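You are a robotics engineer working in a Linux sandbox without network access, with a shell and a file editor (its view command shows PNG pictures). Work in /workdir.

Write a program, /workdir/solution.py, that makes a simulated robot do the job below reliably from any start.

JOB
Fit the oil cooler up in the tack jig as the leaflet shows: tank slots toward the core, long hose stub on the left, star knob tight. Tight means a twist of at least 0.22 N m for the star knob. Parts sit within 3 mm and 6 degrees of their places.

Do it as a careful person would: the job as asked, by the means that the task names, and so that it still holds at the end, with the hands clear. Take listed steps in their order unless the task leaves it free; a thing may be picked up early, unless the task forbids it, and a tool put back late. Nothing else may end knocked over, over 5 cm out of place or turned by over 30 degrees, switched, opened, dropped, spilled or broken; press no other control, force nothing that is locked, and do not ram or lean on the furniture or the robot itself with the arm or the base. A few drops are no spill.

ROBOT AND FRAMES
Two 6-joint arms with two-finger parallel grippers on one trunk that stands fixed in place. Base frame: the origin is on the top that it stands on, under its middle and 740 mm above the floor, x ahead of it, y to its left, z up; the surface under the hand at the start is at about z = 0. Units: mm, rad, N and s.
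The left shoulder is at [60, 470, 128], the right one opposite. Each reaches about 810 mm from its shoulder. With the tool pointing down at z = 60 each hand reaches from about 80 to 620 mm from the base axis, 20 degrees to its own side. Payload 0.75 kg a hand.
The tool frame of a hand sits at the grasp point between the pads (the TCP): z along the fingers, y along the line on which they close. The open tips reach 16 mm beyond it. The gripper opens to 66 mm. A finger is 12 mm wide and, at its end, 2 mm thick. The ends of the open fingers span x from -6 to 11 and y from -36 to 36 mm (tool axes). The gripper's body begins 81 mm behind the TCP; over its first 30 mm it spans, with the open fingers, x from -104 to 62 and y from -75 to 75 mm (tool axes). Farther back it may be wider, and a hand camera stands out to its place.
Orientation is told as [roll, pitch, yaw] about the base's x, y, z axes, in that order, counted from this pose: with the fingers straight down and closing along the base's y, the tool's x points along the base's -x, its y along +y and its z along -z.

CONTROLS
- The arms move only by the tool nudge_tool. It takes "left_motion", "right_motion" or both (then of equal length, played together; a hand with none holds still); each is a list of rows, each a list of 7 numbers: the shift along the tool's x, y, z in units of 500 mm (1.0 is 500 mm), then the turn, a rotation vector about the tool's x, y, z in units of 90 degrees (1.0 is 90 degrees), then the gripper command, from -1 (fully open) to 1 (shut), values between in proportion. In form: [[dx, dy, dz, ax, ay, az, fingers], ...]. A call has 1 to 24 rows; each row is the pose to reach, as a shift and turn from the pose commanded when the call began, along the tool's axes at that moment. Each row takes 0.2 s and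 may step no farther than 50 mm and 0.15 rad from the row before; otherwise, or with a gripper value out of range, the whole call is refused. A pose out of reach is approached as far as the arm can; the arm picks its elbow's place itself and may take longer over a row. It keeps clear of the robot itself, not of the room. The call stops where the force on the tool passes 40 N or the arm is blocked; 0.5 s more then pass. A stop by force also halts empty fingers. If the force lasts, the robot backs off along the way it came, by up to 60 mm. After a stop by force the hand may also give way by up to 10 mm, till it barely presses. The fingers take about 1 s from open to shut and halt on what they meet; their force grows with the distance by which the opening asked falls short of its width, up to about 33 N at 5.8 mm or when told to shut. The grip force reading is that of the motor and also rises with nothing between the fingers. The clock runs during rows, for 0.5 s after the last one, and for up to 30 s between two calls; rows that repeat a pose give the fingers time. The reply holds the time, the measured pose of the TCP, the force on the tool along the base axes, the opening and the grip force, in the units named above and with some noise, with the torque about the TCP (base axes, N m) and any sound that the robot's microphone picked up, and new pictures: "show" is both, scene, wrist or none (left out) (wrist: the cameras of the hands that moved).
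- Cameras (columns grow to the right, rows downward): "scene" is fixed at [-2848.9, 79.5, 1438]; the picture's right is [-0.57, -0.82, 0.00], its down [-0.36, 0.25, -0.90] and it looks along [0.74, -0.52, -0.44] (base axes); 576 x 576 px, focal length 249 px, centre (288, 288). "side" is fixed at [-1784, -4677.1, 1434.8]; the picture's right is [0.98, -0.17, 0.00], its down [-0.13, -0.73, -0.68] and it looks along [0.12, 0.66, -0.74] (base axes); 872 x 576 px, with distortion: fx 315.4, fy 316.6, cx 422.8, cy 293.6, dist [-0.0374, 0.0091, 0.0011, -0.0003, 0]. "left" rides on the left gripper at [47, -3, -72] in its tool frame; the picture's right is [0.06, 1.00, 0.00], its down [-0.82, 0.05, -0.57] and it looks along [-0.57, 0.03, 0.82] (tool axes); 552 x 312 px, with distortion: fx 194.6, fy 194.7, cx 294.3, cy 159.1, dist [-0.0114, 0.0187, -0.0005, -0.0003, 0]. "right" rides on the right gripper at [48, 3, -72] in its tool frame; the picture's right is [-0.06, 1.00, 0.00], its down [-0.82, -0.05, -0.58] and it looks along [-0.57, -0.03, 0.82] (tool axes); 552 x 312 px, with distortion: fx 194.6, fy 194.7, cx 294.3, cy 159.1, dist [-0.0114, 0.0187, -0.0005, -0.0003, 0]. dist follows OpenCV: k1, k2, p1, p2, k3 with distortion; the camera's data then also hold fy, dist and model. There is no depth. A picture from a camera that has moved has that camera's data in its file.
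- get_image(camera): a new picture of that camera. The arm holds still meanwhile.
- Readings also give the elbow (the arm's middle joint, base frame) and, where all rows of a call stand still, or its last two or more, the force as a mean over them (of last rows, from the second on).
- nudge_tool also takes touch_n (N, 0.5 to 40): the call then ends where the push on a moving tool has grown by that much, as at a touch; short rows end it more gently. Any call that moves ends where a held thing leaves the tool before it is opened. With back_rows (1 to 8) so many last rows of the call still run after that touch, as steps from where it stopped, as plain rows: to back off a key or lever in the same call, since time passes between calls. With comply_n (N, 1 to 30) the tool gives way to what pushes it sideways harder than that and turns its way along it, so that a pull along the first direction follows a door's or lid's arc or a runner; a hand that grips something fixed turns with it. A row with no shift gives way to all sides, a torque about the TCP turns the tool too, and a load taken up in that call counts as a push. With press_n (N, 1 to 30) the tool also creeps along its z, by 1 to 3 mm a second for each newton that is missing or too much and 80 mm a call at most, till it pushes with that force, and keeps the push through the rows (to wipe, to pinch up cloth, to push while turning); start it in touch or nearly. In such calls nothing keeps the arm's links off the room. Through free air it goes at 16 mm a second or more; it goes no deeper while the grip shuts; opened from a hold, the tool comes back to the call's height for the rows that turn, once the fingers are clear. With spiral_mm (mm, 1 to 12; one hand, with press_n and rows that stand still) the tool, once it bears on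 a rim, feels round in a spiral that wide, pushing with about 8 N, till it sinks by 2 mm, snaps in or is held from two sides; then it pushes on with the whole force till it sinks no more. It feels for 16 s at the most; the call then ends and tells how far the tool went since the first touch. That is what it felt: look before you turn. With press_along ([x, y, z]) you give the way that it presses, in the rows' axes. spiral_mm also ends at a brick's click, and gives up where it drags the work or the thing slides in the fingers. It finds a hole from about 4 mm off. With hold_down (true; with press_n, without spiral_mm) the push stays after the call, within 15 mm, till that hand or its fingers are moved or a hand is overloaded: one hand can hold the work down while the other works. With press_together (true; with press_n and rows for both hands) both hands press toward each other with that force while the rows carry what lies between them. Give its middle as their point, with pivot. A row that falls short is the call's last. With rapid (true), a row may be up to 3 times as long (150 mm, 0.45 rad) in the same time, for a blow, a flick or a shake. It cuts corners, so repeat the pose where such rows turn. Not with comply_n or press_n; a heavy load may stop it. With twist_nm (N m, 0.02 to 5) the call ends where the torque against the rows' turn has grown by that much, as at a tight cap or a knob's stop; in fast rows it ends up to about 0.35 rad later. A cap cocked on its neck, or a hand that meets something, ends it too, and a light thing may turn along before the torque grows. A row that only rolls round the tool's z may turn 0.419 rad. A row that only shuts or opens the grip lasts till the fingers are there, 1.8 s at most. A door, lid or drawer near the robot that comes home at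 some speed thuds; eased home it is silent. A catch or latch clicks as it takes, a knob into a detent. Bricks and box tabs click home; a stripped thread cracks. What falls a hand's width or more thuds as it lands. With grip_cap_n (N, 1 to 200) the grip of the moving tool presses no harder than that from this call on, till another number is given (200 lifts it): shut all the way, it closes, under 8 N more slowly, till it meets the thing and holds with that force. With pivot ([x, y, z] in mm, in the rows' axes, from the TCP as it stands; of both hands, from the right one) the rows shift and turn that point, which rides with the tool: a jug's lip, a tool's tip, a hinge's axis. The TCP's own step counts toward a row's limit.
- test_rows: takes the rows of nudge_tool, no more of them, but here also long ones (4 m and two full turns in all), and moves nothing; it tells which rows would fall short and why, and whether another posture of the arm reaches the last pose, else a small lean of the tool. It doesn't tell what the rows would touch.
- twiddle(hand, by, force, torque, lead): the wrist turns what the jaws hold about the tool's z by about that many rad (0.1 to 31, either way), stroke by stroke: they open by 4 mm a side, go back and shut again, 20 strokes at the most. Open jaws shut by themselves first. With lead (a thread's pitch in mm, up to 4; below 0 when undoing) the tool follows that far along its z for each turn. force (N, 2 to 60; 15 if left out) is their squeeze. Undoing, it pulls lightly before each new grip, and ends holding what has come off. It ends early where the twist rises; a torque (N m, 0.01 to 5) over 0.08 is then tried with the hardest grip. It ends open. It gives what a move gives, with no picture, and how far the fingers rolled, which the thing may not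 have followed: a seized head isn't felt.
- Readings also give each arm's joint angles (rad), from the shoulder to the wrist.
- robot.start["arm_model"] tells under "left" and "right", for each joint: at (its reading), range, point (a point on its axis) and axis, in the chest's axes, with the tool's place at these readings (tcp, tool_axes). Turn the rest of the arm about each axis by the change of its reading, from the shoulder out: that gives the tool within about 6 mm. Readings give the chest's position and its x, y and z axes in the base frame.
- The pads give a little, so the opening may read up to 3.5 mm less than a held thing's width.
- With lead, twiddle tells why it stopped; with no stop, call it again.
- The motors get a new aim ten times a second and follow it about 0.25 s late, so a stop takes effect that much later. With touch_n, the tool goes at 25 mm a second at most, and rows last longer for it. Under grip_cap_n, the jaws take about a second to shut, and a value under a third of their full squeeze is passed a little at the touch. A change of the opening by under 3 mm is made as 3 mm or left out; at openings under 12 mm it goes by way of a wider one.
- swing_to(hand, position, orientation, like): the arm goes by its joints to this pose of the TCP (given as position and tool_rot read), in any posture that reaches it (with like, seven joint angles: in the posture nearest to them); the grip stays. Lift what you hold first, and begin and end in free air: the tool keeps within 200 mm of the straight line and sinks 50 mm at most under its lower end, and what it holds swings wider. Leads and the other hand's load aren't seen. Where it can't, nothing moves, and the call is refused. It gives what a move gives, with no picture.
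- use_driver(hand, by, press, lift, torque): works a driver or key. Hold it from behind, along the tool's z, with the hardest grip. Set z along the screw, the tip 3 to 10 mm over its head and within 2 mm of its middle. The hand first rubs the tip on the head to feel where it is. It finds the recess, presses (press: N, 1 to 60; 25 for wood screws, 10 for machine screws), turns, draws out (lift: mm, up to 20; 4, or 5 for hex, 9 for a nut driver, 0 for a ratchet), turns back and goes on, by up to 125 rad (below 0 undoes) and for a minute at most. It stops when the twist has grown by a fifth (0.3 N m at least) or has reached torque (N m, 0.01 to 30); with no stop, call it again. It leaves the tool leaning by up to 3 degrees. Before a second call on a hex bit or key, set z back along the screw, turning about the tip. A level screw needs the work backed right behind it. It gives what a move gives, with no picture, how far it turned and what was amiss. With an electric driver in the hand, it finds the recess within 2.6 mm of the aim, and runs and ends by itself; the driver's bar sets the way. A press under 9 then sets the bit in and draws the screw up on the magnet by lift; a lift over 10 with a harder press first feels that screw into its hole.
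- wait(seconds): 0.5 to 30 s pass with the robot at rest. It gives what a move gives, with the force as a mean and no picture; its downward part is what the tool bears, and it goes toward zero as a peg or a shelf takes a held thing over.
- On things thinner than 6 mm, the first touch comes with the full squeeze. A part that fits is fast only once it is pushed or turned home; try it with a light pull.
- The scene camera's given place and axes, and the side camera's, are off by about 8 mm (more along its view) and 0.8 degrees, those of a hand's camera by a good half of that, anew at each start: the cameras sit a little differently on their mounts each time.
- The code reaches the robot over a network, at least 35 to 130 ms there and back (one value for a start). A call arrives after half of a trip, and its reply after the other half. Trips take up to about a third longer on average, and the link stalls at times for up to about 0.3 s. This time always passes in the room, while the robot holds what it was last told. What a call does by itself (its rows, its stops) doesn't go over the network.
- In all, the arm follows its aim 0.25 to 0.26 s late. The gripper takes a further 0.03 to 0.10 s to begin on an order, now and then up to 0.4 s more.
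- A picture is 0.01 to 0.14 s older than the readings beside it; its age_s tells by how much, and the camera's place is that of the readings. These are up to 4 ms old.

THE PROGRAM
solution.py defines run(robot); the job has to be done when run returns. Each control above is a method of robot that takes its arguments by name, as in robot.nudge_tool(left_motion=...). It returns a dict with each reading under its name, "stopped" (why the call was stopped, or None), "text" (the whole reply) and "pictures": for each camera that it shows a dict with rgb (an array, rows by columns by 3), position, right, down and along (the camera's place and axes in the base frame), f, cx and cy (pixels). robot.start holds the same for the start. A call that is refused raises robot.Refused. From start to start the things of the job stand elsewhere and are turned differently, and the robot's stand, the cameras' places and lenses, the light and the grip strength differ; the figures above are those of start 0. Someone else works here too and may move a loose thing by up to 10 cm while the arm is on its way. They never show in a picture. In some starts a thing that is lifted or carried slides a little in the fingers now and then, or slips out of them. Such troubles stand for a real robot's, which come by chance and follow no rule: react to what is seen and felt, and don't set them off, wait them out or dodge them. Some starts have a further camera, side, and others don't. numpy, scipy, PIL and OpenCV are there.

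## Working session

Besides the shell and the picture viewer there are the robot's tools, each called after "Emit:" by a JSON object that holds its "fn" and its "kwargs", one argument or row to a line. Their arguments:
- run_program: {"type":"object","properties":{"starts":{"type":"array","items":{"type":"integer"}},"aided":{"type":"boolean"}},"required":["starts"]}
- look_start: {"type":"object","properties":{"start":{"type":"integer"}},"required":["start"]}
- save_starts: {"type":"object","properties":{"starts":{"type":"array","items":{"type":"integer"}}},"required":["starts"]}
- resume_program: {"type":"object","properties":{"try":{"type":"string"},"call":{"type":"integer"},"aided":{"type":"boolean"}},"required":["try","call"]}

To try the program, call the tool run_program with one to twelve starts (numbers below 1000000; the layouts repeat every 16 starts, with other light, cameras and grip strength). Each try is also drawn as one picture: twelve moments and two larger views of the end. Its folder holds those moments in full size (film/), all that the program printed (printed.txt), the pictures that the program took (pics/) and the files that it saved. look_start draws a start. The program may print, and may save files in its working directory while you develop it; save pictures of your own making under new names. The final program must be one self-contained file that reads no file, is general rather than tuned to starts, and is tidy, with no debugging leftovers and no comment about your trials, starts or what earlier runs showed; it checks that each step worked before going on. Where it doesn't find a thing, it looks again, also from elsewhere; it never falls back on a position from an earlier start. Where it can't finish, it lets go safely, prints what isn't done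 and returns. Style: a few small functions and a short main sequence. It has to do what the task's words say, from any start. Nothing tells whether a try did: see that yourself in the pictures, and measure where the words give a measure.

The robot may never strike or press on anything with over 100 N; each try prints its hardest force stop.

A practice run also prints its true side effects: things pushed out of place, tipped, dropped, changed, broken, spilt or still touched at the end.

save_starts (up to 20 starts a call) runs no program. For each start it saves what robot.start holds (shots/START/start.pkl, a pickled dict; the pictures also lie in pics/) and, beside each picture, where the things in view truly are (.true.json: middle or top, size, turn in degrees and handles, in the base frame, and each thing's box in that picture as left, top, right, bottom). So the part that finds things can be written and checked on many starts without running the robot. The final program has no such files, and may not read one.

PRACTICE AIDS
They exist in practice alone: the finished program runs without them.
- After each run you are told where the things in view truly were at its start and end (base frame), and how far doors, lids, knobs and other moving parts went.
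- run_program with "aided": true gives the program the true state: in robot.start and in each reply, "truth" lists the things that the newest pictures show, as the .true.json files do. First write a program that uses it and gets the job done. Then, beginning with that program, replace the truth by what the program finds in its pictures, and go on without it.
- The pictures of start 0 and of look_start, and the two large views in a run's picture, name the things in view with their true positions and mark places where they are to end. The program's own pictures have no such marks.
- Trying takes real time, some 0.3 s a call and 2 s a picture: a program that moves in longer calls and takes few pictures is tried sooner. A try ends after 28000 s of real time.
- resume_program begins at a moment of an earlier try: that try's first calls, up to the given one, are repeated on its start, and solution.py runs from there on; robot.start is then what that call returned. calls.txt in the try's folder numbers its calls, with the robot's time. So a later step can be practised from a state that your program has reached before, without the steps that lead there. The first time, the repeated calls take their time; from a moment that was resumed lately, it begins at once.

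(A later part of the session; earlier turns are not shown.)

```bash
cd /workdir; python3 -c "
import cv2,numpy as np
for g in range(4):
  ims=[]
  for s in range(4*g,4*g+4):
    ims.append(np.hstack([cv2.imread(f'shots/{s}/pics/000_{c}.png')[::-1,::-1] for c in ['left','right']]))
  cv2.imwrite(f'tmp/st{g}.png',cv2.resize(np.vstack(ims),None,fx=1.3,fy=1.3,interpolation=cv2.INTER_CUBIC))
"; python3 -c "
import json
for s in range(16):
    d=json.load(open(f'shots/{s}/pics/000_left.true.json'))
    print(s)
    for t in d['things']: print('   ',t['name'],t['centre'],t['size'],t['yaw'],t['tilt'], {k:v for k,v in t.items() if k not in ('name','centre','size','yaw','tilt','box','foot_top_z')})
"
```

```text
0
    small core [516.0, 384.0, 43.0] [160.0, 40.0, 86.0] 76.0 0 {}
    hold-down strap [471.0, -207.0, 5.0] [26.0, 94.0, 10.0] -119.0 0 {}
    foot plate [246.0, 264.0, 8.0] [62.0, 40.0, 16.0] 83.0 0 {}
    slotted tank [428.0, 387.0, 38.0] [36.0, 40.0, 76.0] -21.0 0 {}
    tank lid [481.0, 98.0, 6.0] [36.0, 40.0, 12.0] 107.0 0 {}
    slotted tank [342.0, -149.0, 38.0] [36.0, 40.0, 76.0] 43.0 0 {}
    tank lid [413.0, -71.0, 6.0] [36.0, 40.0, 12.0] -164.0 0 {}
    long hose stub [261.0, 409.0, 22.0] [26.0, 26.0, 44.0] 125.0 0 {}
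    short threaded boss [483.0, -329.0, 12.0] [26.0, 26.0, 24.0] -110.0 0 {}
    star knob [261.0, -250.0, 14.0] [42.0, 38.0, 27.0] -150.0 0 {}
    tack jig [271.0, 50.0, 61.0] [310.0, 135.0, 122.0] -90.0 0 {}
    leaflet [701.0, 68.0, 133.0] [420.0, 193.0, 265.0] -89.0 0 {}
1
    small core [475.0, 343.0, 43.0] [160.0, 40.0, 86.0] -154.0 0 {}
    hold-down strap [397.0, -81.0, 5.0] [26.0, 94.0, 10.0] -172.0 0 {}
    foot plate [148.0, 229.0, 8.0] [62.0, 40.0, 16.0] -147.0 0 {}
    slotted tank [359.0, 449.0, 38.0] [36.0, 40.0, 76.0] -149.0 0 {}
    tank lid [340.0, 292.0, 6.0] [36.0, 40.0, 12.0] 108.0 0 {}
    foot plate [470.0, -144.0, 8.0] [62.0, 40.0, 16.0] 105.0 0 {}
    slotted tank [349.0, -204.0, 38.0] [36.0, 40.0, 76.0] -29.0 0 {}
    tank lid [389.0, 97.0, 6.0] [36.0, 40.0, 12.0] 36.0 0 {}
    long hose stub [243.0, 299.0, 22.0] [26.0, 26.0, 44.0] 146.0 0 {}
    short threaded boss [482.0, -246.0, 12.0] [26.0, 26.0, 24.0] -165.0 0 {}
    star knob [317.0, -288.0, 14.0] [42.0, 38.0, 27.0] -134.0 0 {}
    tack jig [271.0, 50.0, 61.0] [310.0, 135.0, 122.0] -90.0 0 {}
    leaflet [700.0, 76.0, 133.0] [420.0, 193.0, 265.0] -99.0 0 {}
2
    small core [504.0, 287.0, 43.0] [160.0, 40.0, 86.0] 127.0 0 {}
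    hold-down strap [405.0, -242.0, 5.0] [26.0, 94.0, 10.0] -85.0 0 {}
    foot plate [387.0, 134.0, 8.0] [62.0, 40.0, 16.0] -7.0 0 {}
    slotted tank [394.0, 276.0, 38.0] [36.0, 40.0, 76.0] 161.0 0 {}
    tank lid [260.0, 339.0, 6.0] [36.0, 40.0, 12.0] -72.0 0 {}
    foot plate [402.0, 21.0, 8.0] [62.0, 40.0, 16.0] 72.0 0 {}
    slotted tank [240.0, -194.0, 38.0] [36.0, 40.0, 76.0] 46.0 0 {}
    tank lid [503.0, 83.0, 6.0] [36.0, 40.0, 12.0] -17.0 0 {}
    long hose stub [379.0, 428.0, 22.0] [26.0, 26.0, 44.0] 69.0 0 {}
    short threaded boss [74.0, -106.0, 12.0] [26.0, 26.0, 24.0] -50.0 0 {}
    star knob [381.0, -333.0, 14.0] [42.0, 38.0, 27.0] -165.0 0 {}
    tack jig [271.0, 50.0, 61.0] [310.0, 135.0, 122.0] -90.0 0 {}
    leaflet [687.0, 155.0, 133.0] [420.0, 193.0, 265.0] -89.0 0 {}
3
    small core [506.0, 381.0, 43.0] [160.0, 40.0, 86.0] -18.0 0 {}
    hold-down strap [487.0, -15.0, 5.0] [26.0, 94.0, 10.0] -34.0 0 {}
    foot plate [429.0, 204.0, 8.0] [62.0, 40.0, 16.0] 148.0 0 {}
    slotted tank [343.0, 335.0, 38.0] [36.0, 40.0, 76.0] 81.0 0 {}
    foot plate [426.0, -154.0, 8.0] [62.0, 40.0, 16.0] 172.0 0 {}
    slotted tank [310.0, -160.0, 38.0] [36.0, 40.0, 76.0] -135.0 0 {}
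    tank lid [432.0, 94.0, 6.0] [36.0, 40.0, 12.0] 138.0 0 {}
    long hose stub [230.0, 271.0, 22.0] [26.0, 26.0, 44.0] 132.0 0 {}
    short threaded boss [446.0, -237.0, 12.0] [26.0, 26.0, 24.0] -129.0 0 {}
    star knob [200.0, -169.0, 14.0] [42.0, 38.0, 27.0] 125.0 0 {}
    tack jig [271.0, 50.0, 61.0] [310.0, 135.0, 122.0] -90.0 0 {}
    leaflet [711.0, -5.0, 133.0] [420.0, 193.0, 265.0] -90.0 0 {}
4
    small core [407.0, 500.0, 43.0] [160.0, 40.0, 86.0] 116.0 0 {}
    hold-down strap [225.0, -187.0, 5.0] [26.0, 94.0, 10.0] -150.0 0 {}
    foot plate [352.0, 264.0, 8.0] [62.0, 40.0, 16.0] 25.0 0 {}
    slotted tank [214.0, 391.0, 38.0] [36.0, 40.0, 76.0] -110.0 0 {}
    tank lid [493.0, 164.0, 6.0] [36.0, 40.0, 12.0] -8.0 0 {}
    slotted tank [399.0, -279.0, 38.0] [36.0, 40.0, 76.0] -163.0 0 {}
    tank lid [371.0, -176.0, 6.0] [36.0, 40.0, 12.0] 29.0 0 {}
    short threaded boss [457.0, -254.0, 12.0] [26.0, 26.0, 24.0] -3.0 0 {}
    star knob [259.0, -337.0, 14.0] [42.0, 38.0, 27.0] 7.0 0 {}
    tack jig [271.0, 50.0, 61.0] [310.0, 135.0, 122.0] -90.0 0 {}
    leaflet [698.0, 11.0, 133.0] [420.0, 193.0, 265.0] -87.0 0 {}
5
    small core [526.0, 297.0, 43.0] [160.0, 40.0, 86.0] -60.0 0 {}
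    hold-down strap [505.0, 30.0, 5.0] [26.0, 94.0, 10.0] -80.0 0 {}
    foot plate [402.0, 116.0, 8.0] [62.0, 40.0, 16.0] 31.0 0 {}
    slotted tank [405.0, 264.0, 38.0] [36.0, 40.0, 76.0] -96.0 0 {}
    tank lid [234.0, 492.0, 6.0] [36.0, 40.0, 12.0] -147.0 0 {}
    foot plate [289.0, -238.0, 8.0] [62.0, 40.0, 16.0] 26.0 0 {}
    slotted tank [464.0, -271.0, 38.0] [36.0, 40.0, 76.0] 71.0 0 {}
    tank lid [571.0, -58.0, 6.0] [36.0, 40.0, 12.0] 72.0 0 {}
    long hose stub [252.0, 379.0, 22.0] [26.0, 26.0, 44.0] 111.0 0 {}
    star knob [365.0, -333.0, 14.0] [42.0, 38.0, 27.0] -93.0 0 {}
    tack jig [271.0, 50.0, 61.0] [310.0, 135.0, 122.0] -90.0 0 {}
    leaflet [724.0, -4.0, 133.0] [420.0, 193.0, 265.0] -88.0 0 {}
6
    small core [556.0, 378.0, 43.0] [160.0, 40.0, 86.0] -71.0 0 {}
    hold-down strap [384.0, -68.0, 5.0] [26.0, 94.0, 10.0] 0.0 0 {}
    foot plate [391.0, 146.0, 8.0] [62.0, 40.0, 16.0] -131.0 0 {}
    slotted tank [410.0, 261.0, 38.0] [36.0, 40.0, 76.0] 31.0 0 {}
    tank lid [242.0, 280.0, 6.0] [36.0, 40.0, 12.0] -106.0 0 {}
    slotted tank [401.0, -255.0, 38.0] [36.0, 40.0, 76.0] -162.0 0 {}
    tank lid [510.0, 55.0, 6.0] [36.0, 40.0, 12.0] 126.0 0 {}
    star knob [254.0, -294.0, 14.0] [42.0, 38.0, 27.0] 24.0 0 {}
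    tack jig [271.0, 50.0, 61.0] [310.0, 135.0, 122.0] -90.0 0 {}
    leaflet [676.0, -48.0, 133.0] [420.0, 193.0, 265.0] -93.0 0 {}
7
    small core [495.0, 425.0, 43.0] [160.0, 40.0, 86.0] -131.0 0 {}
    hold-down strap [423.0, 105.0, 5.0] [26.0, 94.0, 10.0] 134.0 0 {}
    foot plate [72.0, 170.0, 8.0] [62.0, 40.0, 16.0] 117.0 0 {}
    slotted tank [304.0, 321.0, 38.0] [36.0, 40.0, 76.0] 39.0 0 {}
    tank lid [507.0, 65.0, 6.0] [36.0, 40.0, 12.0] -62.0 0 {}
    foot plate [428.0, -38.0, 8.0] [62.0, 40.0, 16.0] 101.0 0 {}
    slotted tank [482.0, -191.0, 38.0] [36.0, 40.0, 76.0] -81.0 0 {}
    long hose stub [253.0, 475.0, 22.0] [26.0, 26.0, 44.0] -121.0 0 {}
    star knob [373.0, -315.0, 14.0] [42.0, 38.0, 27.0] 12.0 0 {}
    tack jig [271.0, 50.0, 61.0] [310.0, 135.0, 122.0] -90.0 0 {}
8
    small core [508.0, 405.0, 43.0] [160.0, 40.0, 86.0] 88.0 0 {}
    hold-down strap [239.0, -150.0, 5.0] [26.0, 94.0, 10.0] 103.0 0 {}
    foot plate [89.0, 198.0, 8.0] [62.0, 40.0, 16.0] -113.0 0 {}
    slotted tank [366.0, 259.0, 38.0] [36.0, 40.0, 76.0] 137.0 0 {}
    tank lid [402.0, 379.0, 6.0] [36.0, 40.0, 12.0] -147.0 0 {}
    foot plate [390.0, -219.0, 8.0] [62.0, 40.0, 16.0] 12.0 0 {}
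    slotted tank [276.0, -278.0, 38.0] [36.0, 40.0, 76.0] 47.0 0 {}
    tank lid [462.0, -12.0, 6.0] [36.0, 40.0, 12.0] -82.0 0 {}
    long hose stub [257.0, 279.0, 22.0] [26.0, 26.0, 44.0] 123.0 0 {}
    short threaded boss [158.0, -336.0, 12.0] [26.0, 26.0, 24.0] -44.0 0 {}
    star knob [367.0, -324.0, 14.0] [42.0, 38.0, 27.0] -170.0 0 {}
    tack jig [271.0, 50.0, 61.0] [310.0, 135.0, 122.0] -90.0 0 {}
    leaflet [671.0, -42.0, 133.0] [420.0, 193.0, 265.0] -109.0 0 {}
9
    small core [511.0, 368.0, 43.0] [160.0, 40.0, 86.0] 76.0 0 {}
    hold-down strap [327.0, -168.0, 5.0] [26.0, 94.0, 10.0] -68.0 0 {}
    foot plate [367.0, 208.0, 8.0] [62.0, 40.0, 16.0] 16.0 0 {}
    slotted tank [340.0, 425.0, 38.0] [36.0, 40.0, 76.0] -22.0 0 {}
    tank lid [363.0, 21.0, 6.0] [36.0, 40.0, 12.0] -52.0 0 {}
    foot plate [482.0, -29.0, 8.0] [62.0, 40.0, 16.0] -59.0 0 {}
    slotted tank [361.0, -80.0, 38.0] [36.0, 40.0, 76.0] -153.0 0 {}
    long hose stub [207.0, 477.0, 22.0] [26.0, 26.0, 44.0] -153.0 0 {}
    short threaded boss [275.0, -93.0, 12.0] [26.0, 26.0, 24.0] 94.0 0 {}
    star knob [290.0, -280.0, 14.0] [42.0, 38.0, 27.0] 149.0 0 {}
    tack jig [221.0, 100.0, 61.0] [310.0, 135.0, 122.0] -90.0 0 {}
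    leaflet [675.0, 78.0, 133.0] [420.0, 193.0, 265.0] -89.0 0 {}
10
    small core [458.0, 251.0, 43.0] [160.0, 40.0, 86.0] 17.0 0 {}
    hold-down strap [460.0, -49.0, 5.0] [26.0, 94.0, 10.0] 126.0 0 {}
    foot plate [348.0, 97.0, 8.0] [62.0, 40.0, 16.0] -163.0 0 {}
    slotted tank [215.0, 430.0, 38.0] [36.0, 40.0, 76.0] -22.0 0 {}
    tank lid [337.0, 316.0, 6.0] [36.0, 40.0, 12.0] -94.0 0 {}
    foot plate [381.0, -200.0, 8.0] [62.0, 40.0, 16.0] 43.0 0 {}
    slotted tank [363.0, -71.0, 38.0] [36.0, 40.0, 76.0] 92.0 0 {}
    tank lid [358.0, 24.0, 6.0] [36.0, 40.0, 12.0] 47.0 0 {}
    short threaded boss [289.0, -256.0, 12.0] [26.0, 26.0, 24.0] 42.0 0 {}
    star knob [256.0, -171.0, 14.0] [42.0, 38.0, 27.0] -88.0 0 {}
    tack jig [221.0, 100.0, 61.0] [310.0, 135.0, 122.0] -90.0 0 {}
    leaflet [687.0, 106.0, 133.0] [420.0, 193.0, 265.0] -88.0 0 {}
11
    small core [547.0, 292.0, 43.0] [160.0, 40.0, 86.0] 63.0 0 {}
    hold-down strap [508.0, -13.0, 5.0] [26.0, 94.0, 10.0] 100.0 0 {}
    foot plate [426.0, 281.0, 8.0] [62.0, 40.0, 16.0] -11.0 0 {}
    slotted tank [254.0, 278.0, 38.0] [36.0, 40.0, 76.0] -70.0 0 {}
    tank lid [169.0, 293.0, 6.0] [36.0, 40.0, 12.0] 109.0 0 {}
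    foot plate [48.0, -140.0, 8.0] [62.0, 40.0, 16.0] 21.0 0 {}
    slotted tank [293.0, -166.0, 38.0] [36.0, 40.0, 76.0] -41.0 0 {}
    tank lid [423.0, 39.0, 6.0] [36.0, 40.0, 12.0] -169.0 0 {}
    long hose stub [201.0, 452.0, 22.0] [26.0, 26.0, 44.0] -125.0 0 {}
    short threaded boss [366.0, -217.0, 12.0] [26.0, 26.0, 24.0] -66.0 0 {}
    star knob [427.0, -315.0, 14.0] [42.0, 38.0, 27.0] 136.0 0 {}
    tack jig [271.0, 50.0, 61.0] [310.0, 135.0, 122.0] -90.0 0 {}
12
    small core [557.0, 333.0, 43.0] [160.0, 40.0, 86.0] -3.0 0 {}
    hold-down strap [323.0, -206.0, 5.0] [26.0, 94.0, 10.0] 65.0 0 {}
    foot plate [515.0, 137.0, 8.0] [62.0, 40.0, 16.0] 114.0 0 {}
    slotted tank [404.0, 401.0, 38.0] [36.0, 40.0, 76.0] 134.0 0 {}
    tank lid [347.0, 262.0, 6.0] [36.0, 40.0, 12.0] -87.0 0 {}
    foot plate [306.0, -356.0, 8.0] [62.0, 40.0, 16.0] 3.0 0 {}
    slotted tank [450.0, -290.0, 38.0] [36.0, 40.0, 76.0] -35.0 0 {}
    tank lid [382.0, -126.0, 6.0] [36.0, 40.0, 12.0] 28.0 0 {}
    star knob [417.0, -200.0, 14.0] [42.0, 38.0, 27.0] 59.0 0 {}
    tack jig [271.0, 50.0, 61.0] [310.0, 135.0, 122.0] -90.0 0 {}
13
    small core [383.0, 350.0, 43.0] [160.0, 40.0, 86.0] 177.0 0 {}
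    hold-down strap [429.0, -98.0, 5.0] [26.0, 94.0, 10.0] -164.0 0 {}
    slotted tank [282.0, 261.0, 38.0] [36.0, 40.0, 76.0] -51.0 0 {}
    tank lid [486.0, 189.0, 6.0] [36.0, 40.0, 12.0] 128.0 0 {}
    foot plate [339.0, -257.0, 8.0] [62.0, 40.0, 16.0] 2.0 0 {}
    slotted tank [456.0, -312.0, 38.0] [36.0, 40.0, 76.0] -79.0 0 {}
    tank lid [390.0, 52.0, 6.0] [36.0, 40.0, 12.0] -84.0 0 {}
    short threaded boss [310.0, -186.0, 12.0] [26.0, 26.0, 24.0] 22.0 0 {}
    star knob [378.0, -354.0, 14.0] [42.0, 38.0, 27.0] -76.0 0 {}
    tack jig [271.0, 50.0, 61.0] [310.0, 135.0, 122.0] -90.0 0 {}
    leaflet [688.0, 94.0, 133.0] [420.0, 193.0, 265.0] -79.0 0 {}
14
    small core [527.0, 447.0, 43.0] [160.0, 40.0, 86.0] 136.0 0 {}
    hold-down strap [385.0, -4.0, 5.0] [26.0, 94.0, 10.0] 160.0 0 {}
    slotted tank [292.0, 249.0, 38.0] [36.0, 40.0, 76.0] 4.0 0 {}
    tank lid [446.0, 140.0, 6.0] [36.0, 40.0, 12.0] -159.0 0 {}
    foot plate [488.0, -72.0, 8.0] [62.0, 40.0, 16.0] 47.0 0 {}
    slotted tank [336.0, -215.0, 38.0] [36.0, 40.0, 76.0] 39.0 0 {}
    tank lid [422.0, -195.0, 6.0] [36.0, 40.0, 12.0] 62.0 0 {}
    short threaded boss [258.0, -156.0, 12.0] [26.0, 26.0, 24.0] 92.0 0 {}
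    star knob [306.0, -292.0, 14.0] [42.0, 38.0, 27.0] -173.0 0 {}
    tack jig [271.0, 50.0, 61.0] [310.0, 135.0, 122.0] -90.0 0 {}
    leaflet [690.0, 24.0, 133.0] [420.0, 193.0, 265.0] -91.0 0 {}
15
    small core [494.0, 379.0, 43.0] [160.0, 40.0, 86.0] 122.0 0 {}
    hold-down strap [78.0, -246.0, 5.0] [26.0, 94.0, 10.0] 110.0 0 {}
    foot plate [480.0, 104.0, 8.0] [62.0, 40.0, 16.0] 179.0 0 {}
    slotted tank [274.0, 467.0, 38.0] [36.0, 40.0, 76.0] -23.0 0 {}
    tank lid [469.0, -15.0, 6.0] [36.0, 40.0, 12.0] -99.0 0 {}
    foot plate [105.0, -113.0, 8.0] [62.0, 40.0, 16.0] -125.0 0 {}
    slotted tank [424.0, -239.0, 38.0] [36.0, 40.0, 76.0] -177.0 0 {}
    tank lid [469.0, -79.0, 6.0] [36.0, 40.0, 12.0] -149.0 0 {}
    long hose stub [319.0, 358.0, 22.0] [26.0, 26.0, 44.0] -126.0 0 {}
    short threaded boss [363.0, -260.0, 12.0] [26.0, 26.0, 24.0] 128.0 0 {}
    star knob [265.0, -156.0, 14.0] [42.0, 38.0, 27.0] -143.0 0 {}
    tack jig [271.0, 50.0, 61.0] [310.0, 135.0, 122.0] -90.0 0 {}
    leaflet [688.0, -67.0, 133.0] [420.0, 193.0, 265.0] -105.0 0 {}
```

View /workdir/tmp/st0.png

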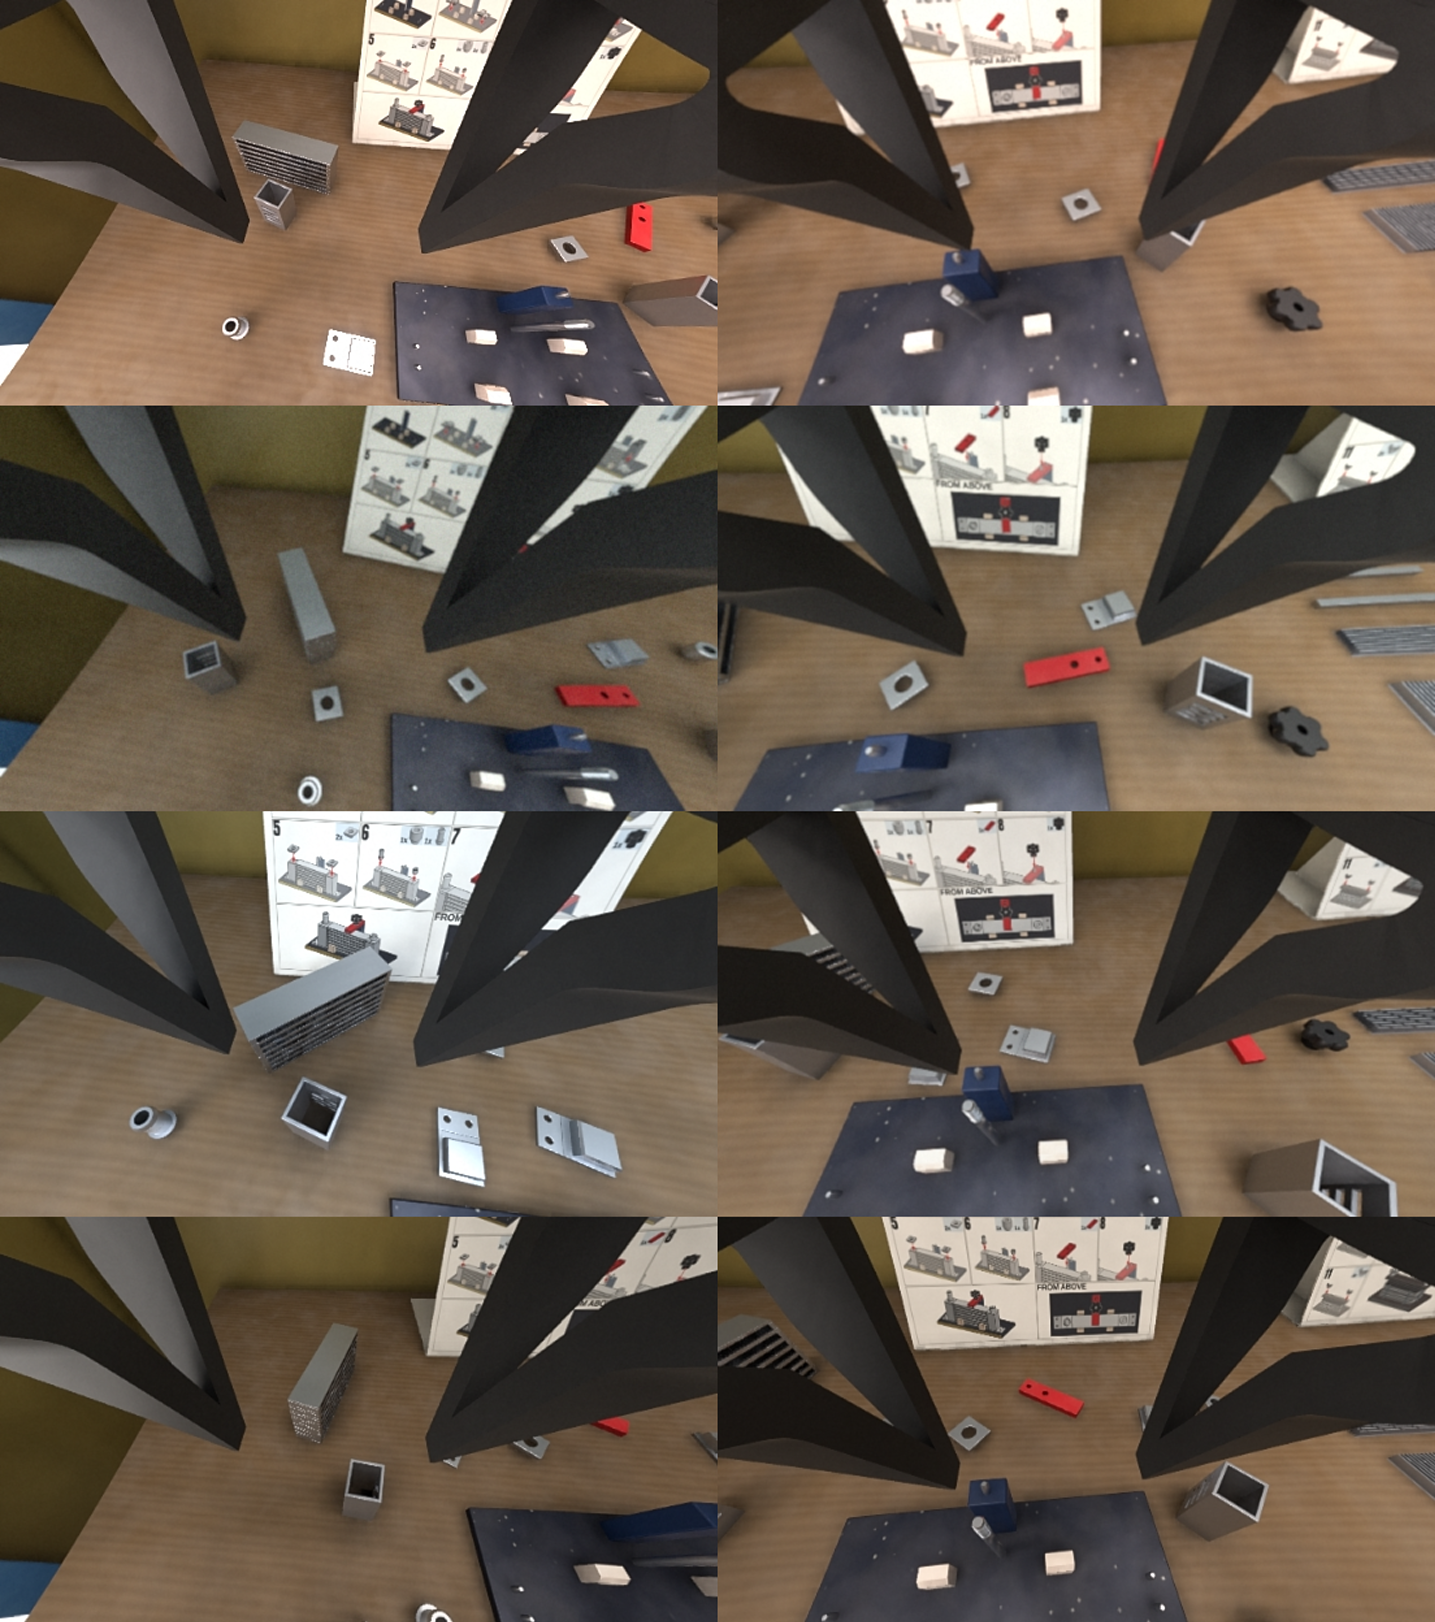

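```bash
cd /workdir; cat > solution.py <<'EOF'
import numpy as np, pickle, os, sys, time
from scipy.spatial.transform import Rotation as Ro
R0=np.diag([-1.,1,-1])
def rot(rpy): return Ro.from_euler('xyz',rpy).as_matrix()@R0
LOG=[]
class Arm:
    def __init__(s,robot,h):
        s.r=robot;s.h=h;s.p=np.array(robot.start[h+'_position']);s.R=rot(robot.start[h+'_tool_rot']);s.g=-1
    def go(s,p,rpy,g=None,hold=2,**kw):
        p=np.array(p,float);R=rot(np.radians(rpy))
        if g is not None: s.g=g
        d=s.R.T@(p-s.p);w=Ro.from_matrix(s.R.T@R).as_rotvec()
        n=int(max(np.linalg.norm(d)/35,np.linalg.norm(w)/.13))+1
        rows=[list(d*k/n/500)+list(w*k/n/(np.pi/2))+[s.g] for k in range(1,n+1)]
        rows+=[rows[-1]]*min(hold,24-n)
        o=s.r.nudge_tool(**{s.h+'_motion':rows},**kw)
        s.p=p;s.R=R
        print(s.h,'cmd',p,rpy,'got',o[s.h+'_position'],np.degrees(o[s.h+'_tool_rot']).round(1),o[s.h+'_ft_force'],o['stopped'],o['t'])
        return o
    def pic(s):
        o=s.r.get_image(camera=s.h)
        LOG.append((s.h,o)); return o
def run(robot):
    print(os.getcwd(),os.listdir('.'),sys.path,os.path.exists('/workdir/shots'),os.cpu_count(),sys.version)
    print([a for a in dir(robot) if not a.startswith('_')])
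    L=Arm(robot,'left');R=Arm(robot,'right')
    o=R.go([300,-250,250],[0,0,0]);print(o['text'])
    o=R.pic();print(o['text'],list(o))
    L.go([400,150,260],[0,-30,0]);L.pic()
    L.go([480,80,230],[0,-60,0]);L.pic()
    for y in (170,70,-20):
        for x,z in((600,240),(560,170),(530,130)):
            L.go([x,y,z],[0,-55,0]);L.pic()
    L.go([400,150,260],[0,0,0]);L.pic()
    for p,r in (([300,50,220],[0,15,0]),([250,50,160],[0,15,0]),([250,170,100],[0,15,0]),([250,170,50],[0,0,0]),([250,250,100],[0,0,0]),([250,200,130],[0,-20,-90]),([250,170,80],[0,-30,-90])):
        L.go(p,r);L.pic()
    pickle.dump(LOG,open('log.pkl','wb'))
EOF
```

```text
(no output)
```

Emit:
{"fn": "run_program", "kwargs": {
  "starts": [0],
  "aided": true
}}

```text
start 0: the program ran to its end; ended at 41 s after 40 calls; force stops 1, the hardest at 51 N; side effects: none; picture: runs/003_start0/film.png
truly, at the start (base frame, mm): small core middle [516.0, 384.0, 43.0], turned 76.0 degrees; hold-down strap middle [471.0, -207.0, 5.0], turned -119.0 degrees; foot plate middle [246.0, 264.0, 8.0], turned 83.0 degrees; slotted tank middle [428.0, 387.0, 38.0], turned -21.0 degrees; tank lid middle [481.0, 98.0, 6.0], turned 107.0 degrees; slotted tank middle [342.0, -149.0, 38.0], turned 43.0 degrees; tank lid middle [413.0, -71.0, 6.0], turned -164.0 degrees; long hose stub middle [261.0, 409.0, 22.0], turned 125.0 degrees; short threaded boss middle [483.0, -329.0, 12.0], turned -110.0 degrees; star knob middle [261.0, -250.0, 14.0], turned -150.0 degrees; tack jig middle [271.0, 50.0, 61.0], turned -90.0 degrees; leaflet middle [701.0, 68.0, 133.0], turned -89.0 degrees
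truly, at the end (base frame, mm): small core middle [516.0, 384.0, 43.0], turned 76.0 degrees; hold-down strap middle [471.0, -207.0, 5.0], turned -119.0 degrees; foot plate middle [246.0, 264.0, 8.0], turned 83.0 degrees; slotted tank middle [428.0, 387.0, 38.0], turned -21.0 degrees; tank lid middle [481.0, 98.0, 6.0], turned 107.0 degrees; foot plate middle [131.0, -225.0, 8.0], turned 179.0 degrees; slotted tank middle [342.0, -149.0, 38.0], turned 43.0 degrees; tank lid middle [413.0, -71.0, 6.0], turned -164.0 degrees; short threaded boss middle [483.0, -329.0, 12.0], turned -110.0 degrees; star knob middle [261.0, -250.0, 14.0], turned -150.0 degrees; tack jig middle [271.0, 50.0, 61.0], turned -90.0 degrees; wide fin middle [332.0, -495.0, 5.0], turned -90.0 degrees; wide fin middle [247.0, -495.0, 5.0], turned -90.0 degrees; narrow fin middle [407.0, -495.0, 5.0], turned -90.0 degrees; long bar middle [505.0, -495.0, 5.0], turned -90.0 degrees
0.735]
right_elbow: [80.3, -452.1, 433.1]
right joints allow a turn about the tool's z of: [2.269, -3.665]
chest position: [0.2, -0.2, 127.9]
chest axes: [[1.0, 0.0, 0.0], [0.0, 1.0, 0.0], [0.0, 0.0, 1.0]]
taken ['stopped', 'text', 'taken', 'truth', 'pictures']
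left cmd [400. 150. 260.] [0, -30, 0] got [398.8, 152.2, 258.6] [  0.3 -29.7   0. ] [-3.3, 4.1, -2.3] None 4.9
left cmd [480.  80. 230.] [0, -60, 0] got [479.7, 82.6, 227.9] [  1.2 -59.5  -0.4] [-4.8, 5.9, -1.0] None 7.1
left cmd [600. 170. 240.] [0, -55, 0] got [598.4, 171.8, 238.4] [  0.5 -54.5  -0.1] [-6.0, 5.1, -1.8] None 9.2
left cmd [560. 170. 170.] [0, -55, 0] got [562.0, 171.3, 157.2] [  1.4 -53.9  -0.7] [6.4, -5.5, -1.4] None 11.0
left cmd [530. 170. 130.] [0, -55, 0] got [531.2, 169.9, 119.2] [  1.3 -54.1  -0.7] [5.8, -5.9, -2.6] None 12.6
left cmd [600.  70. 240.] [0, -55, 0] got [601.5, 70.7, 237.1] [  0.6 -54.7  -0.3] [-8.7, 10.0, -3.8] None 14.8
left cmd [560.  70. 170.] [0, -55, 0] got [562.5, 68.6, 151.6] [  2.1 -53.8  -1.4] [8.2, -9.2, -0.5] None 16.6
left cmd [530.  70. 130.] [0, -55, 0] got [531.8, 69.4, 115.0] [  2.1 -54.   -1.5] [5.9, -9.2, -1.6] None 18.1
left cmd [600. -20. 240.] [0, -55, 0] got [574.7, 14.7, 193.6] [  1.3 -54.6  -0.8] [-3.5, 7.4, -0.7] None 19.8
left cmd [560. -20. 170.] [0, -55, 0] got [533.2, 14.2, 108.8] [  2.5 -53.9  -1.7] [7.0, -11.2, -1.4] None 21.6
left cmd [530. -20. 130.] [0, -55, 0] got [502.4, 14.5, 70.2] [  2.5 -54.1  -1.8] [5.7, -9.2, -2.7] None 23.2
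left cmd [400. 150. 260.] [0, 0, 0] got [373.1, 183.1, 207.1] [1.  1.1 0.2] [1.2, -1.5, -2.8] None 26.0
left cmd [300.  50. 220.] [0, 15, 0] got [272.8, 85.8, 177.9] [ 0.4 14.7  0. ] [-4.1, 6.6, -3.1] None 28.1
left cmd [250.  50. 160.] [0, 15, 0] got [224.4, 83.5, 110.6] [ 1.2 15.2  0.1] [4.8, -7.4, -0.8] None 29.9
left cmd [250. 170. 100.] [0, 15, 0] got [222.5, 203.9, 55.6] [ 0.6 15.4  0. ] [3.5, -5.6, -1.9] None 31.9
left cmd [250. 170.  50.] [0, 0, 0] got [224.0, 202.5, 25.3] [-1.1  1.2 -1.7] [-0.5, 3.0, 1.5] stopped in row 5 (left hand): the force on the tool passed its limit at 51 N (the readings are from after the stop); the commanded pose is now the measured one 33.5
left cmd [250. 250. 100.] [0, 0, 0] got [227.2, 280.2, 71.9] [-1.   1.3 -2. ] [3.1, -3.4, 0.2] None 35.3
left cmd [250. 200. 130.] [0, -20, -90] got [224.0, 234.5, 103.2] [ -0.9 -20.8 -91.5] [-2.6, 1.4, -1.9] None 39.1
left cmd [250. 170.  80.] [0, -30, -90] got [225.5, 200.0, 59.0] [ -0.7 -31.5 -91.8] [0.6, 0.2, 3.1] None 40.7
```

```bash
cd /workdir; ls -R runs/003_start0 | head -80; head -50 runs/003_start0/printed.txt; cat runs/003_start0/calls.txt | cut -c1-300 | head -30
```

```text
runs/003_start0:
calls.txt
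film
film.png
log.pkl
pics
printed.txt
solution.py

runs/003_start0/film:
00_0s.png
01_5s.png
02_5s.png
03_11s.png
04_17s.png
05_22s.png
06_22s.png
07_28s.png
08_34s.png
09_39s.png
10_39s.png
11_41s.png

runs/003_start0/pics:
000_left.json
000_left.png
000_right.json
000_right.png
000_scene.json
000_scene.png
000_side.json
000_side.png
002_right.json
002_right.png
004_left.json
004_left.png
007_left.json
007_left.png
009_left.json
009_left.png
012_left.json
012_left.png
014_left.json
014_left.png
016_left.json
016_left.png
019_left.json
019_left.png
021_left.json
021_left.png
023_left.json
023_left.png
026_left.json
026_left.png
028_left.json
028_left.png
030_left.json
030_left.png
033_left.json
033_left.png
035_left.json
035_left.png
037_left.json
037_left.png
040_left.json
040_left.png
042_left.json
042_left.png
045_left.json
045_left.png
047_left.json
047_left.png
['Refused', 'start']
right cmd [ 300. -250.  250.] [0, 0, 0] got [300.9, -250.1, 249.4] [0.2 0.1 0.1] [4.3, 5.1, 2.3] None 2.5
t: 2.5
left_position: [294.9, 296.7, 304.9]
left_tool_rot: [0.005, 0.01, -0.002]
left_ft_force: [0.5, -0.7, 0.6]
left_mean force: [0.76, -0.6, 1.23]
left_wrist_torque: [0.04, 0.11, 0.01]
left_grip_width: 66.0
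left_finger_force: 0.0
left_joint angles: [0.635, -0.187, 0.0, 1.52, 0.002, 1.82, 0.634]
left_elbow: [62.1, 467.9, 434.2]
right_position: [300.9, -250.1, 249.4]
right_tool_rot: [0.003, 0.002, 0.002]
right_ft_force: [4.3, 5.1, 2.3]
right_mean force: [3.96, 3.67, 2.19]
right_wrist_torque: [-0.05, -0.04, 0.05]
right_grip_width: 66.0
right_finger_force: 0.0
right_joint angles: [0.737, -0.11, 0.0, 1.625, 0.005, 1.625, 0.735]
right_elbow: [80.3, -452.1, 433.1]
right joints allow a turn about the tool's z of: [2.269, -3.665]
chest position: [0.2, -0.2, 127.9]
chest axes: [[1.0, 0.0, 0.0], [0.0, 1.0, 0.0], [0.0, 0.0, 1.0]]
taken ['stopped', 'text', 'taken', 'truth', 'pictures']
left cmd [400. 150. 260.] [0, -30, 0] got [398.8, 152.2, 258.6] [  0.3 -29.7   0. ] [-3.3, 4.1, -2.3] None 4.9
left cmd [480.  80. 230.] [0, -60, 0] got [479.7, 82.6, 227.9] [  1.2 -59.5  -0.4] [-4.8, 5.9, -1.0] None 7.1
left cmd [600. 170. 240.] [0, -55, 0] got [598.4, 171.8, 238.4] [  0.5 -54.5  -0.1] [-6.0, 5.1, -1.8] None 9.2
left cmd [560. 170. 170.] [0, -55, 0] got [562.0, 171.3, 157.2] [  1.4 -53.9  -0.7] [6.4, -5.5, -1.4] None 11.0
left cmd [530. 170. 130.] [0, -55, 0] got [531.2, 169.9, 119.2] [  1.3 -54.1  -0.7] [5.8, -5.9, -2.6] None 12.6
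left cmd [600.  70. 240.] [0, -55, 0] got [601.5, 70.7, 237.1] [  0.6 -54.7  -0.3] [-8.7, 10.0, -3.8] None 14.8
left cmd [560.  70. 170.] [0, -55, 0] got [562.5, 68.6, 151.6] [  2.1 -53.8  -1.4] [8.2, -9.2, -0.5] None 16.6
left cmd [530.  70. 130.] [0, -55, 0] got [531.8, 69.4, 115.0] [  2.1 -54.   -1.5] [5.9, -9.2, -1.6] None 18.1
left cmd [600. -20. 240.] [0, -55, 0] got [574.7, 14.7, 193.6] [  1.3 -54.6  -0.8] [-3.5, 7.4, -0.7] None 19.8
left cmd [560. -20. 170.] [0, -55, 0] got [533.2, 14.2, 108.8] [  2.5 -53.9  -1.7] [7.0, -11.2, -1.4] None 21.6
left cmd [530. -20. 130.] [0, -55, 0] got [502.4, 14.5, 70.2] [  2.5 -54.1  -1.8] [5.7, -9.2, -2.7] None 23.2
left cmd [400. 150. 260.] [0, 0, 0] got [373.1, 183.1, 207.1] [1.  1.1 0.2] [1.2, -1.5, -2.8] None 26.0
left cmd [300.  50. 220.] [0, 15, 0] got [272.8, 85.8, 177.9] [ 0.4 14.7  0. ] [-4.1, 6.6, -3.1] None 28.1
left cmd [250.  50. 160.] [0, 15, 0] got [224.4, 83.5, 110.6] [ 1.2 15.2  0.1] [4.8, -7.4, -0.8] None 29.9
left cmd [250. 170. 100.] [0, 15, 0] got [222.5, 203.9, 55.6] [ 0.6 15.4  0. ] [3.5, -5.6, -1.9] None 31.9
left cmd [250. 170.  50.] [0, 0, 0] got [224.0, 202.5, 25.3] [-1.1  1.2 -1.7] [-0.5, 3.0, 1.5] stopped in row 5 (left hand): the force on the tool passed its limit at 51 N (the readings are from after the stop); the commanded pose is now the measured one 33.5
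left cmd [250. 250. 100.] [0, 0, 0] got [227.2, 280.2, 71.9] [-1.   1.3 -2. ] [3.1, -3.4, 0.2] None 35.3
left cmd [250. 200. 130.] [0, -20, -90] got [224.0, 234.5, 103.2] [ -0.9 -20.8 -91.5] [-2.6, 1.4, -1.9] None 39.1
left cmd [250. 170.  80.] [0, -30, -90] got [225.5, 200.0, 59.0] [ -0.7 -31.5 -91.8] [0.6, 0.2, 3.1] None 40.7
1 2.5 s nudge_tool
2 2.6 s get_image
3 4.9 s nudge_tool
4 5.0 s get_image
5 7.1 s nudge_tool
6 7.2 s get_image
7 9.2 s nudge_tool
8 9.4 s get_image
9 11.0 s nudge_tool
10 11.2 s get_image
11 12.6 s nudge_tool
12 12.7 s get_image
13 14.8 s nudge_tool
14 14.9 s get_image
15 16.6 s nudge_tool
16 16.7 s get_image
17 18.1 s nudge_tool
18 18.3 s get_image
19 19.8 s nudge_tool
20 19.9 s get_image
21 21.6 s nudge_tool
22 21.7 s get_image
23 23.2 s nudge_tool
24 23.3 s get_image
25 26.0 s nudge_tool
26 26.1 s get_image
27 28.1 s nudge_tool
28 28.3 s get_image
29 29.9 s nudge_tool
30 30.0 s get_image
```

View /workdir/runs/003_start0/film.png

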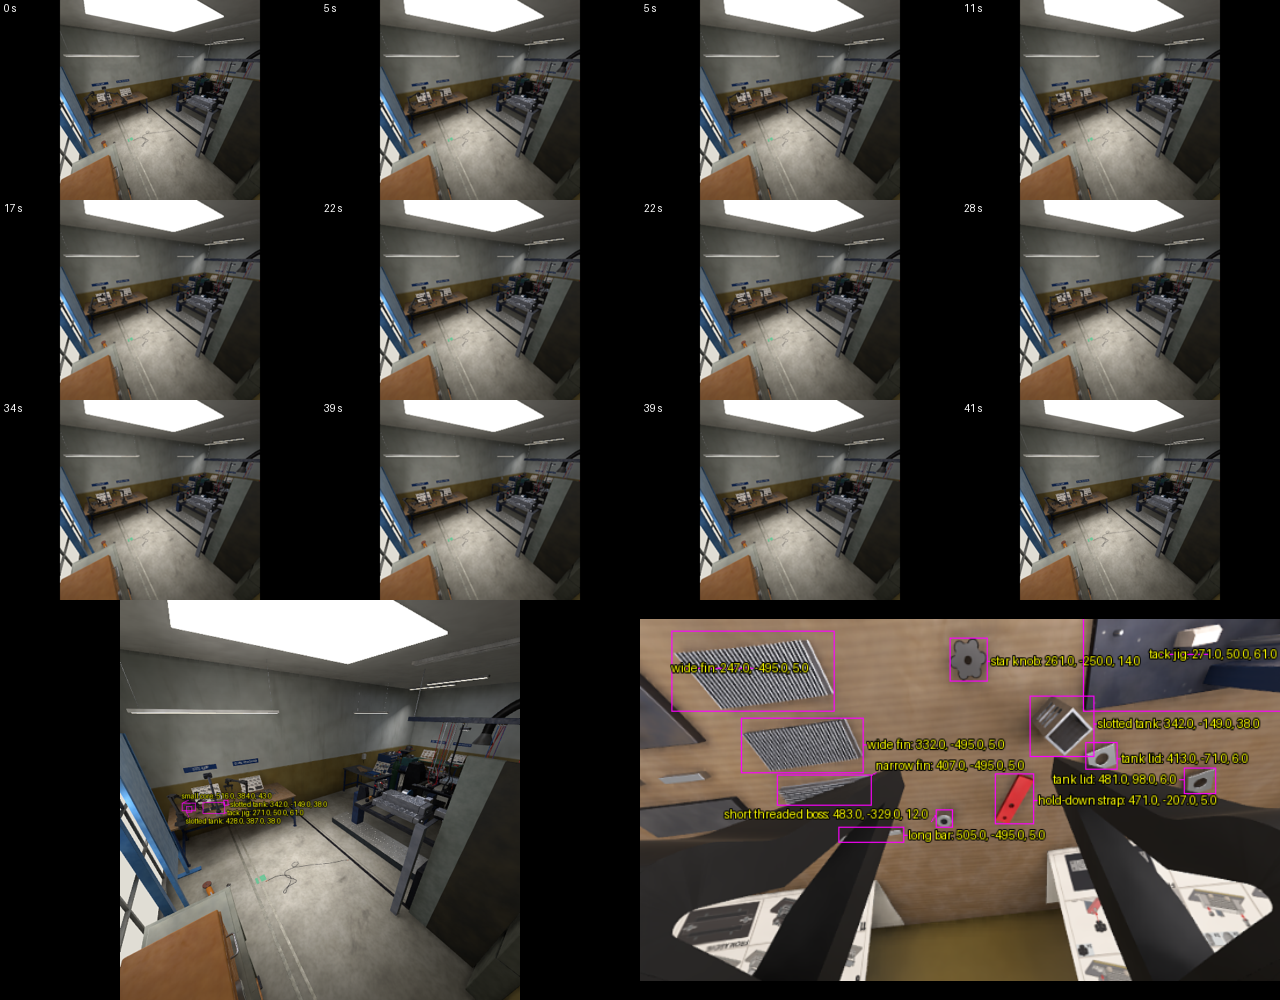

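```bash
cd /workdir; cat > mont.py <<'EOF'
import cv2,numpy as np,sys
def mont(ims,out,cols=2,sc=1.5,flip=True,labels=None):
    o=[]
    for i,im in enumerate(ims):
        if flip: im=im[::-1,::-1]
        im=cv2.resize(np.ascontiguousarray(im),None,fx=sc,fy=sc,interpolation=cv2.INTER_CUBIC)
        if labels: cv2.putText(im,str(labels[i]),(5,18),0,.55,(0,255,255),1,cv2.LINE_AA)
        o.append(im)
    while len(o)%cols:o.append(o[0]*0)
    cv2.imwrite(out,np.vstack([np.hstack(o[i:i+cols]) for i in range(0,len(o),cols)]))
if __name__=='__main__':
    out,cols,sc=sys.argv[1],int(sys.argv[2]),float(sys.argv[3])
    mont([cv2.imread(f) for f in sys.argv[4:]],out,cols,sc,labels=[f.split('/')[-1] for f in sys.argv[4:]])
EOF
cd runs/003_start0/pics; python3 /workdir/mont.py /workdir/tmp/a.png 2 1.7 007_left.png 009_left.png 012_left.png 016_left.png 019_left.png 023_left.png;  python3 /workdir/mont.py /workdir/tmp/b.png 2 1.7 033_left.png 035_left.png 037_left.png 040_left.png 042_left.png 045_left.png
```

```text
(no output)
```

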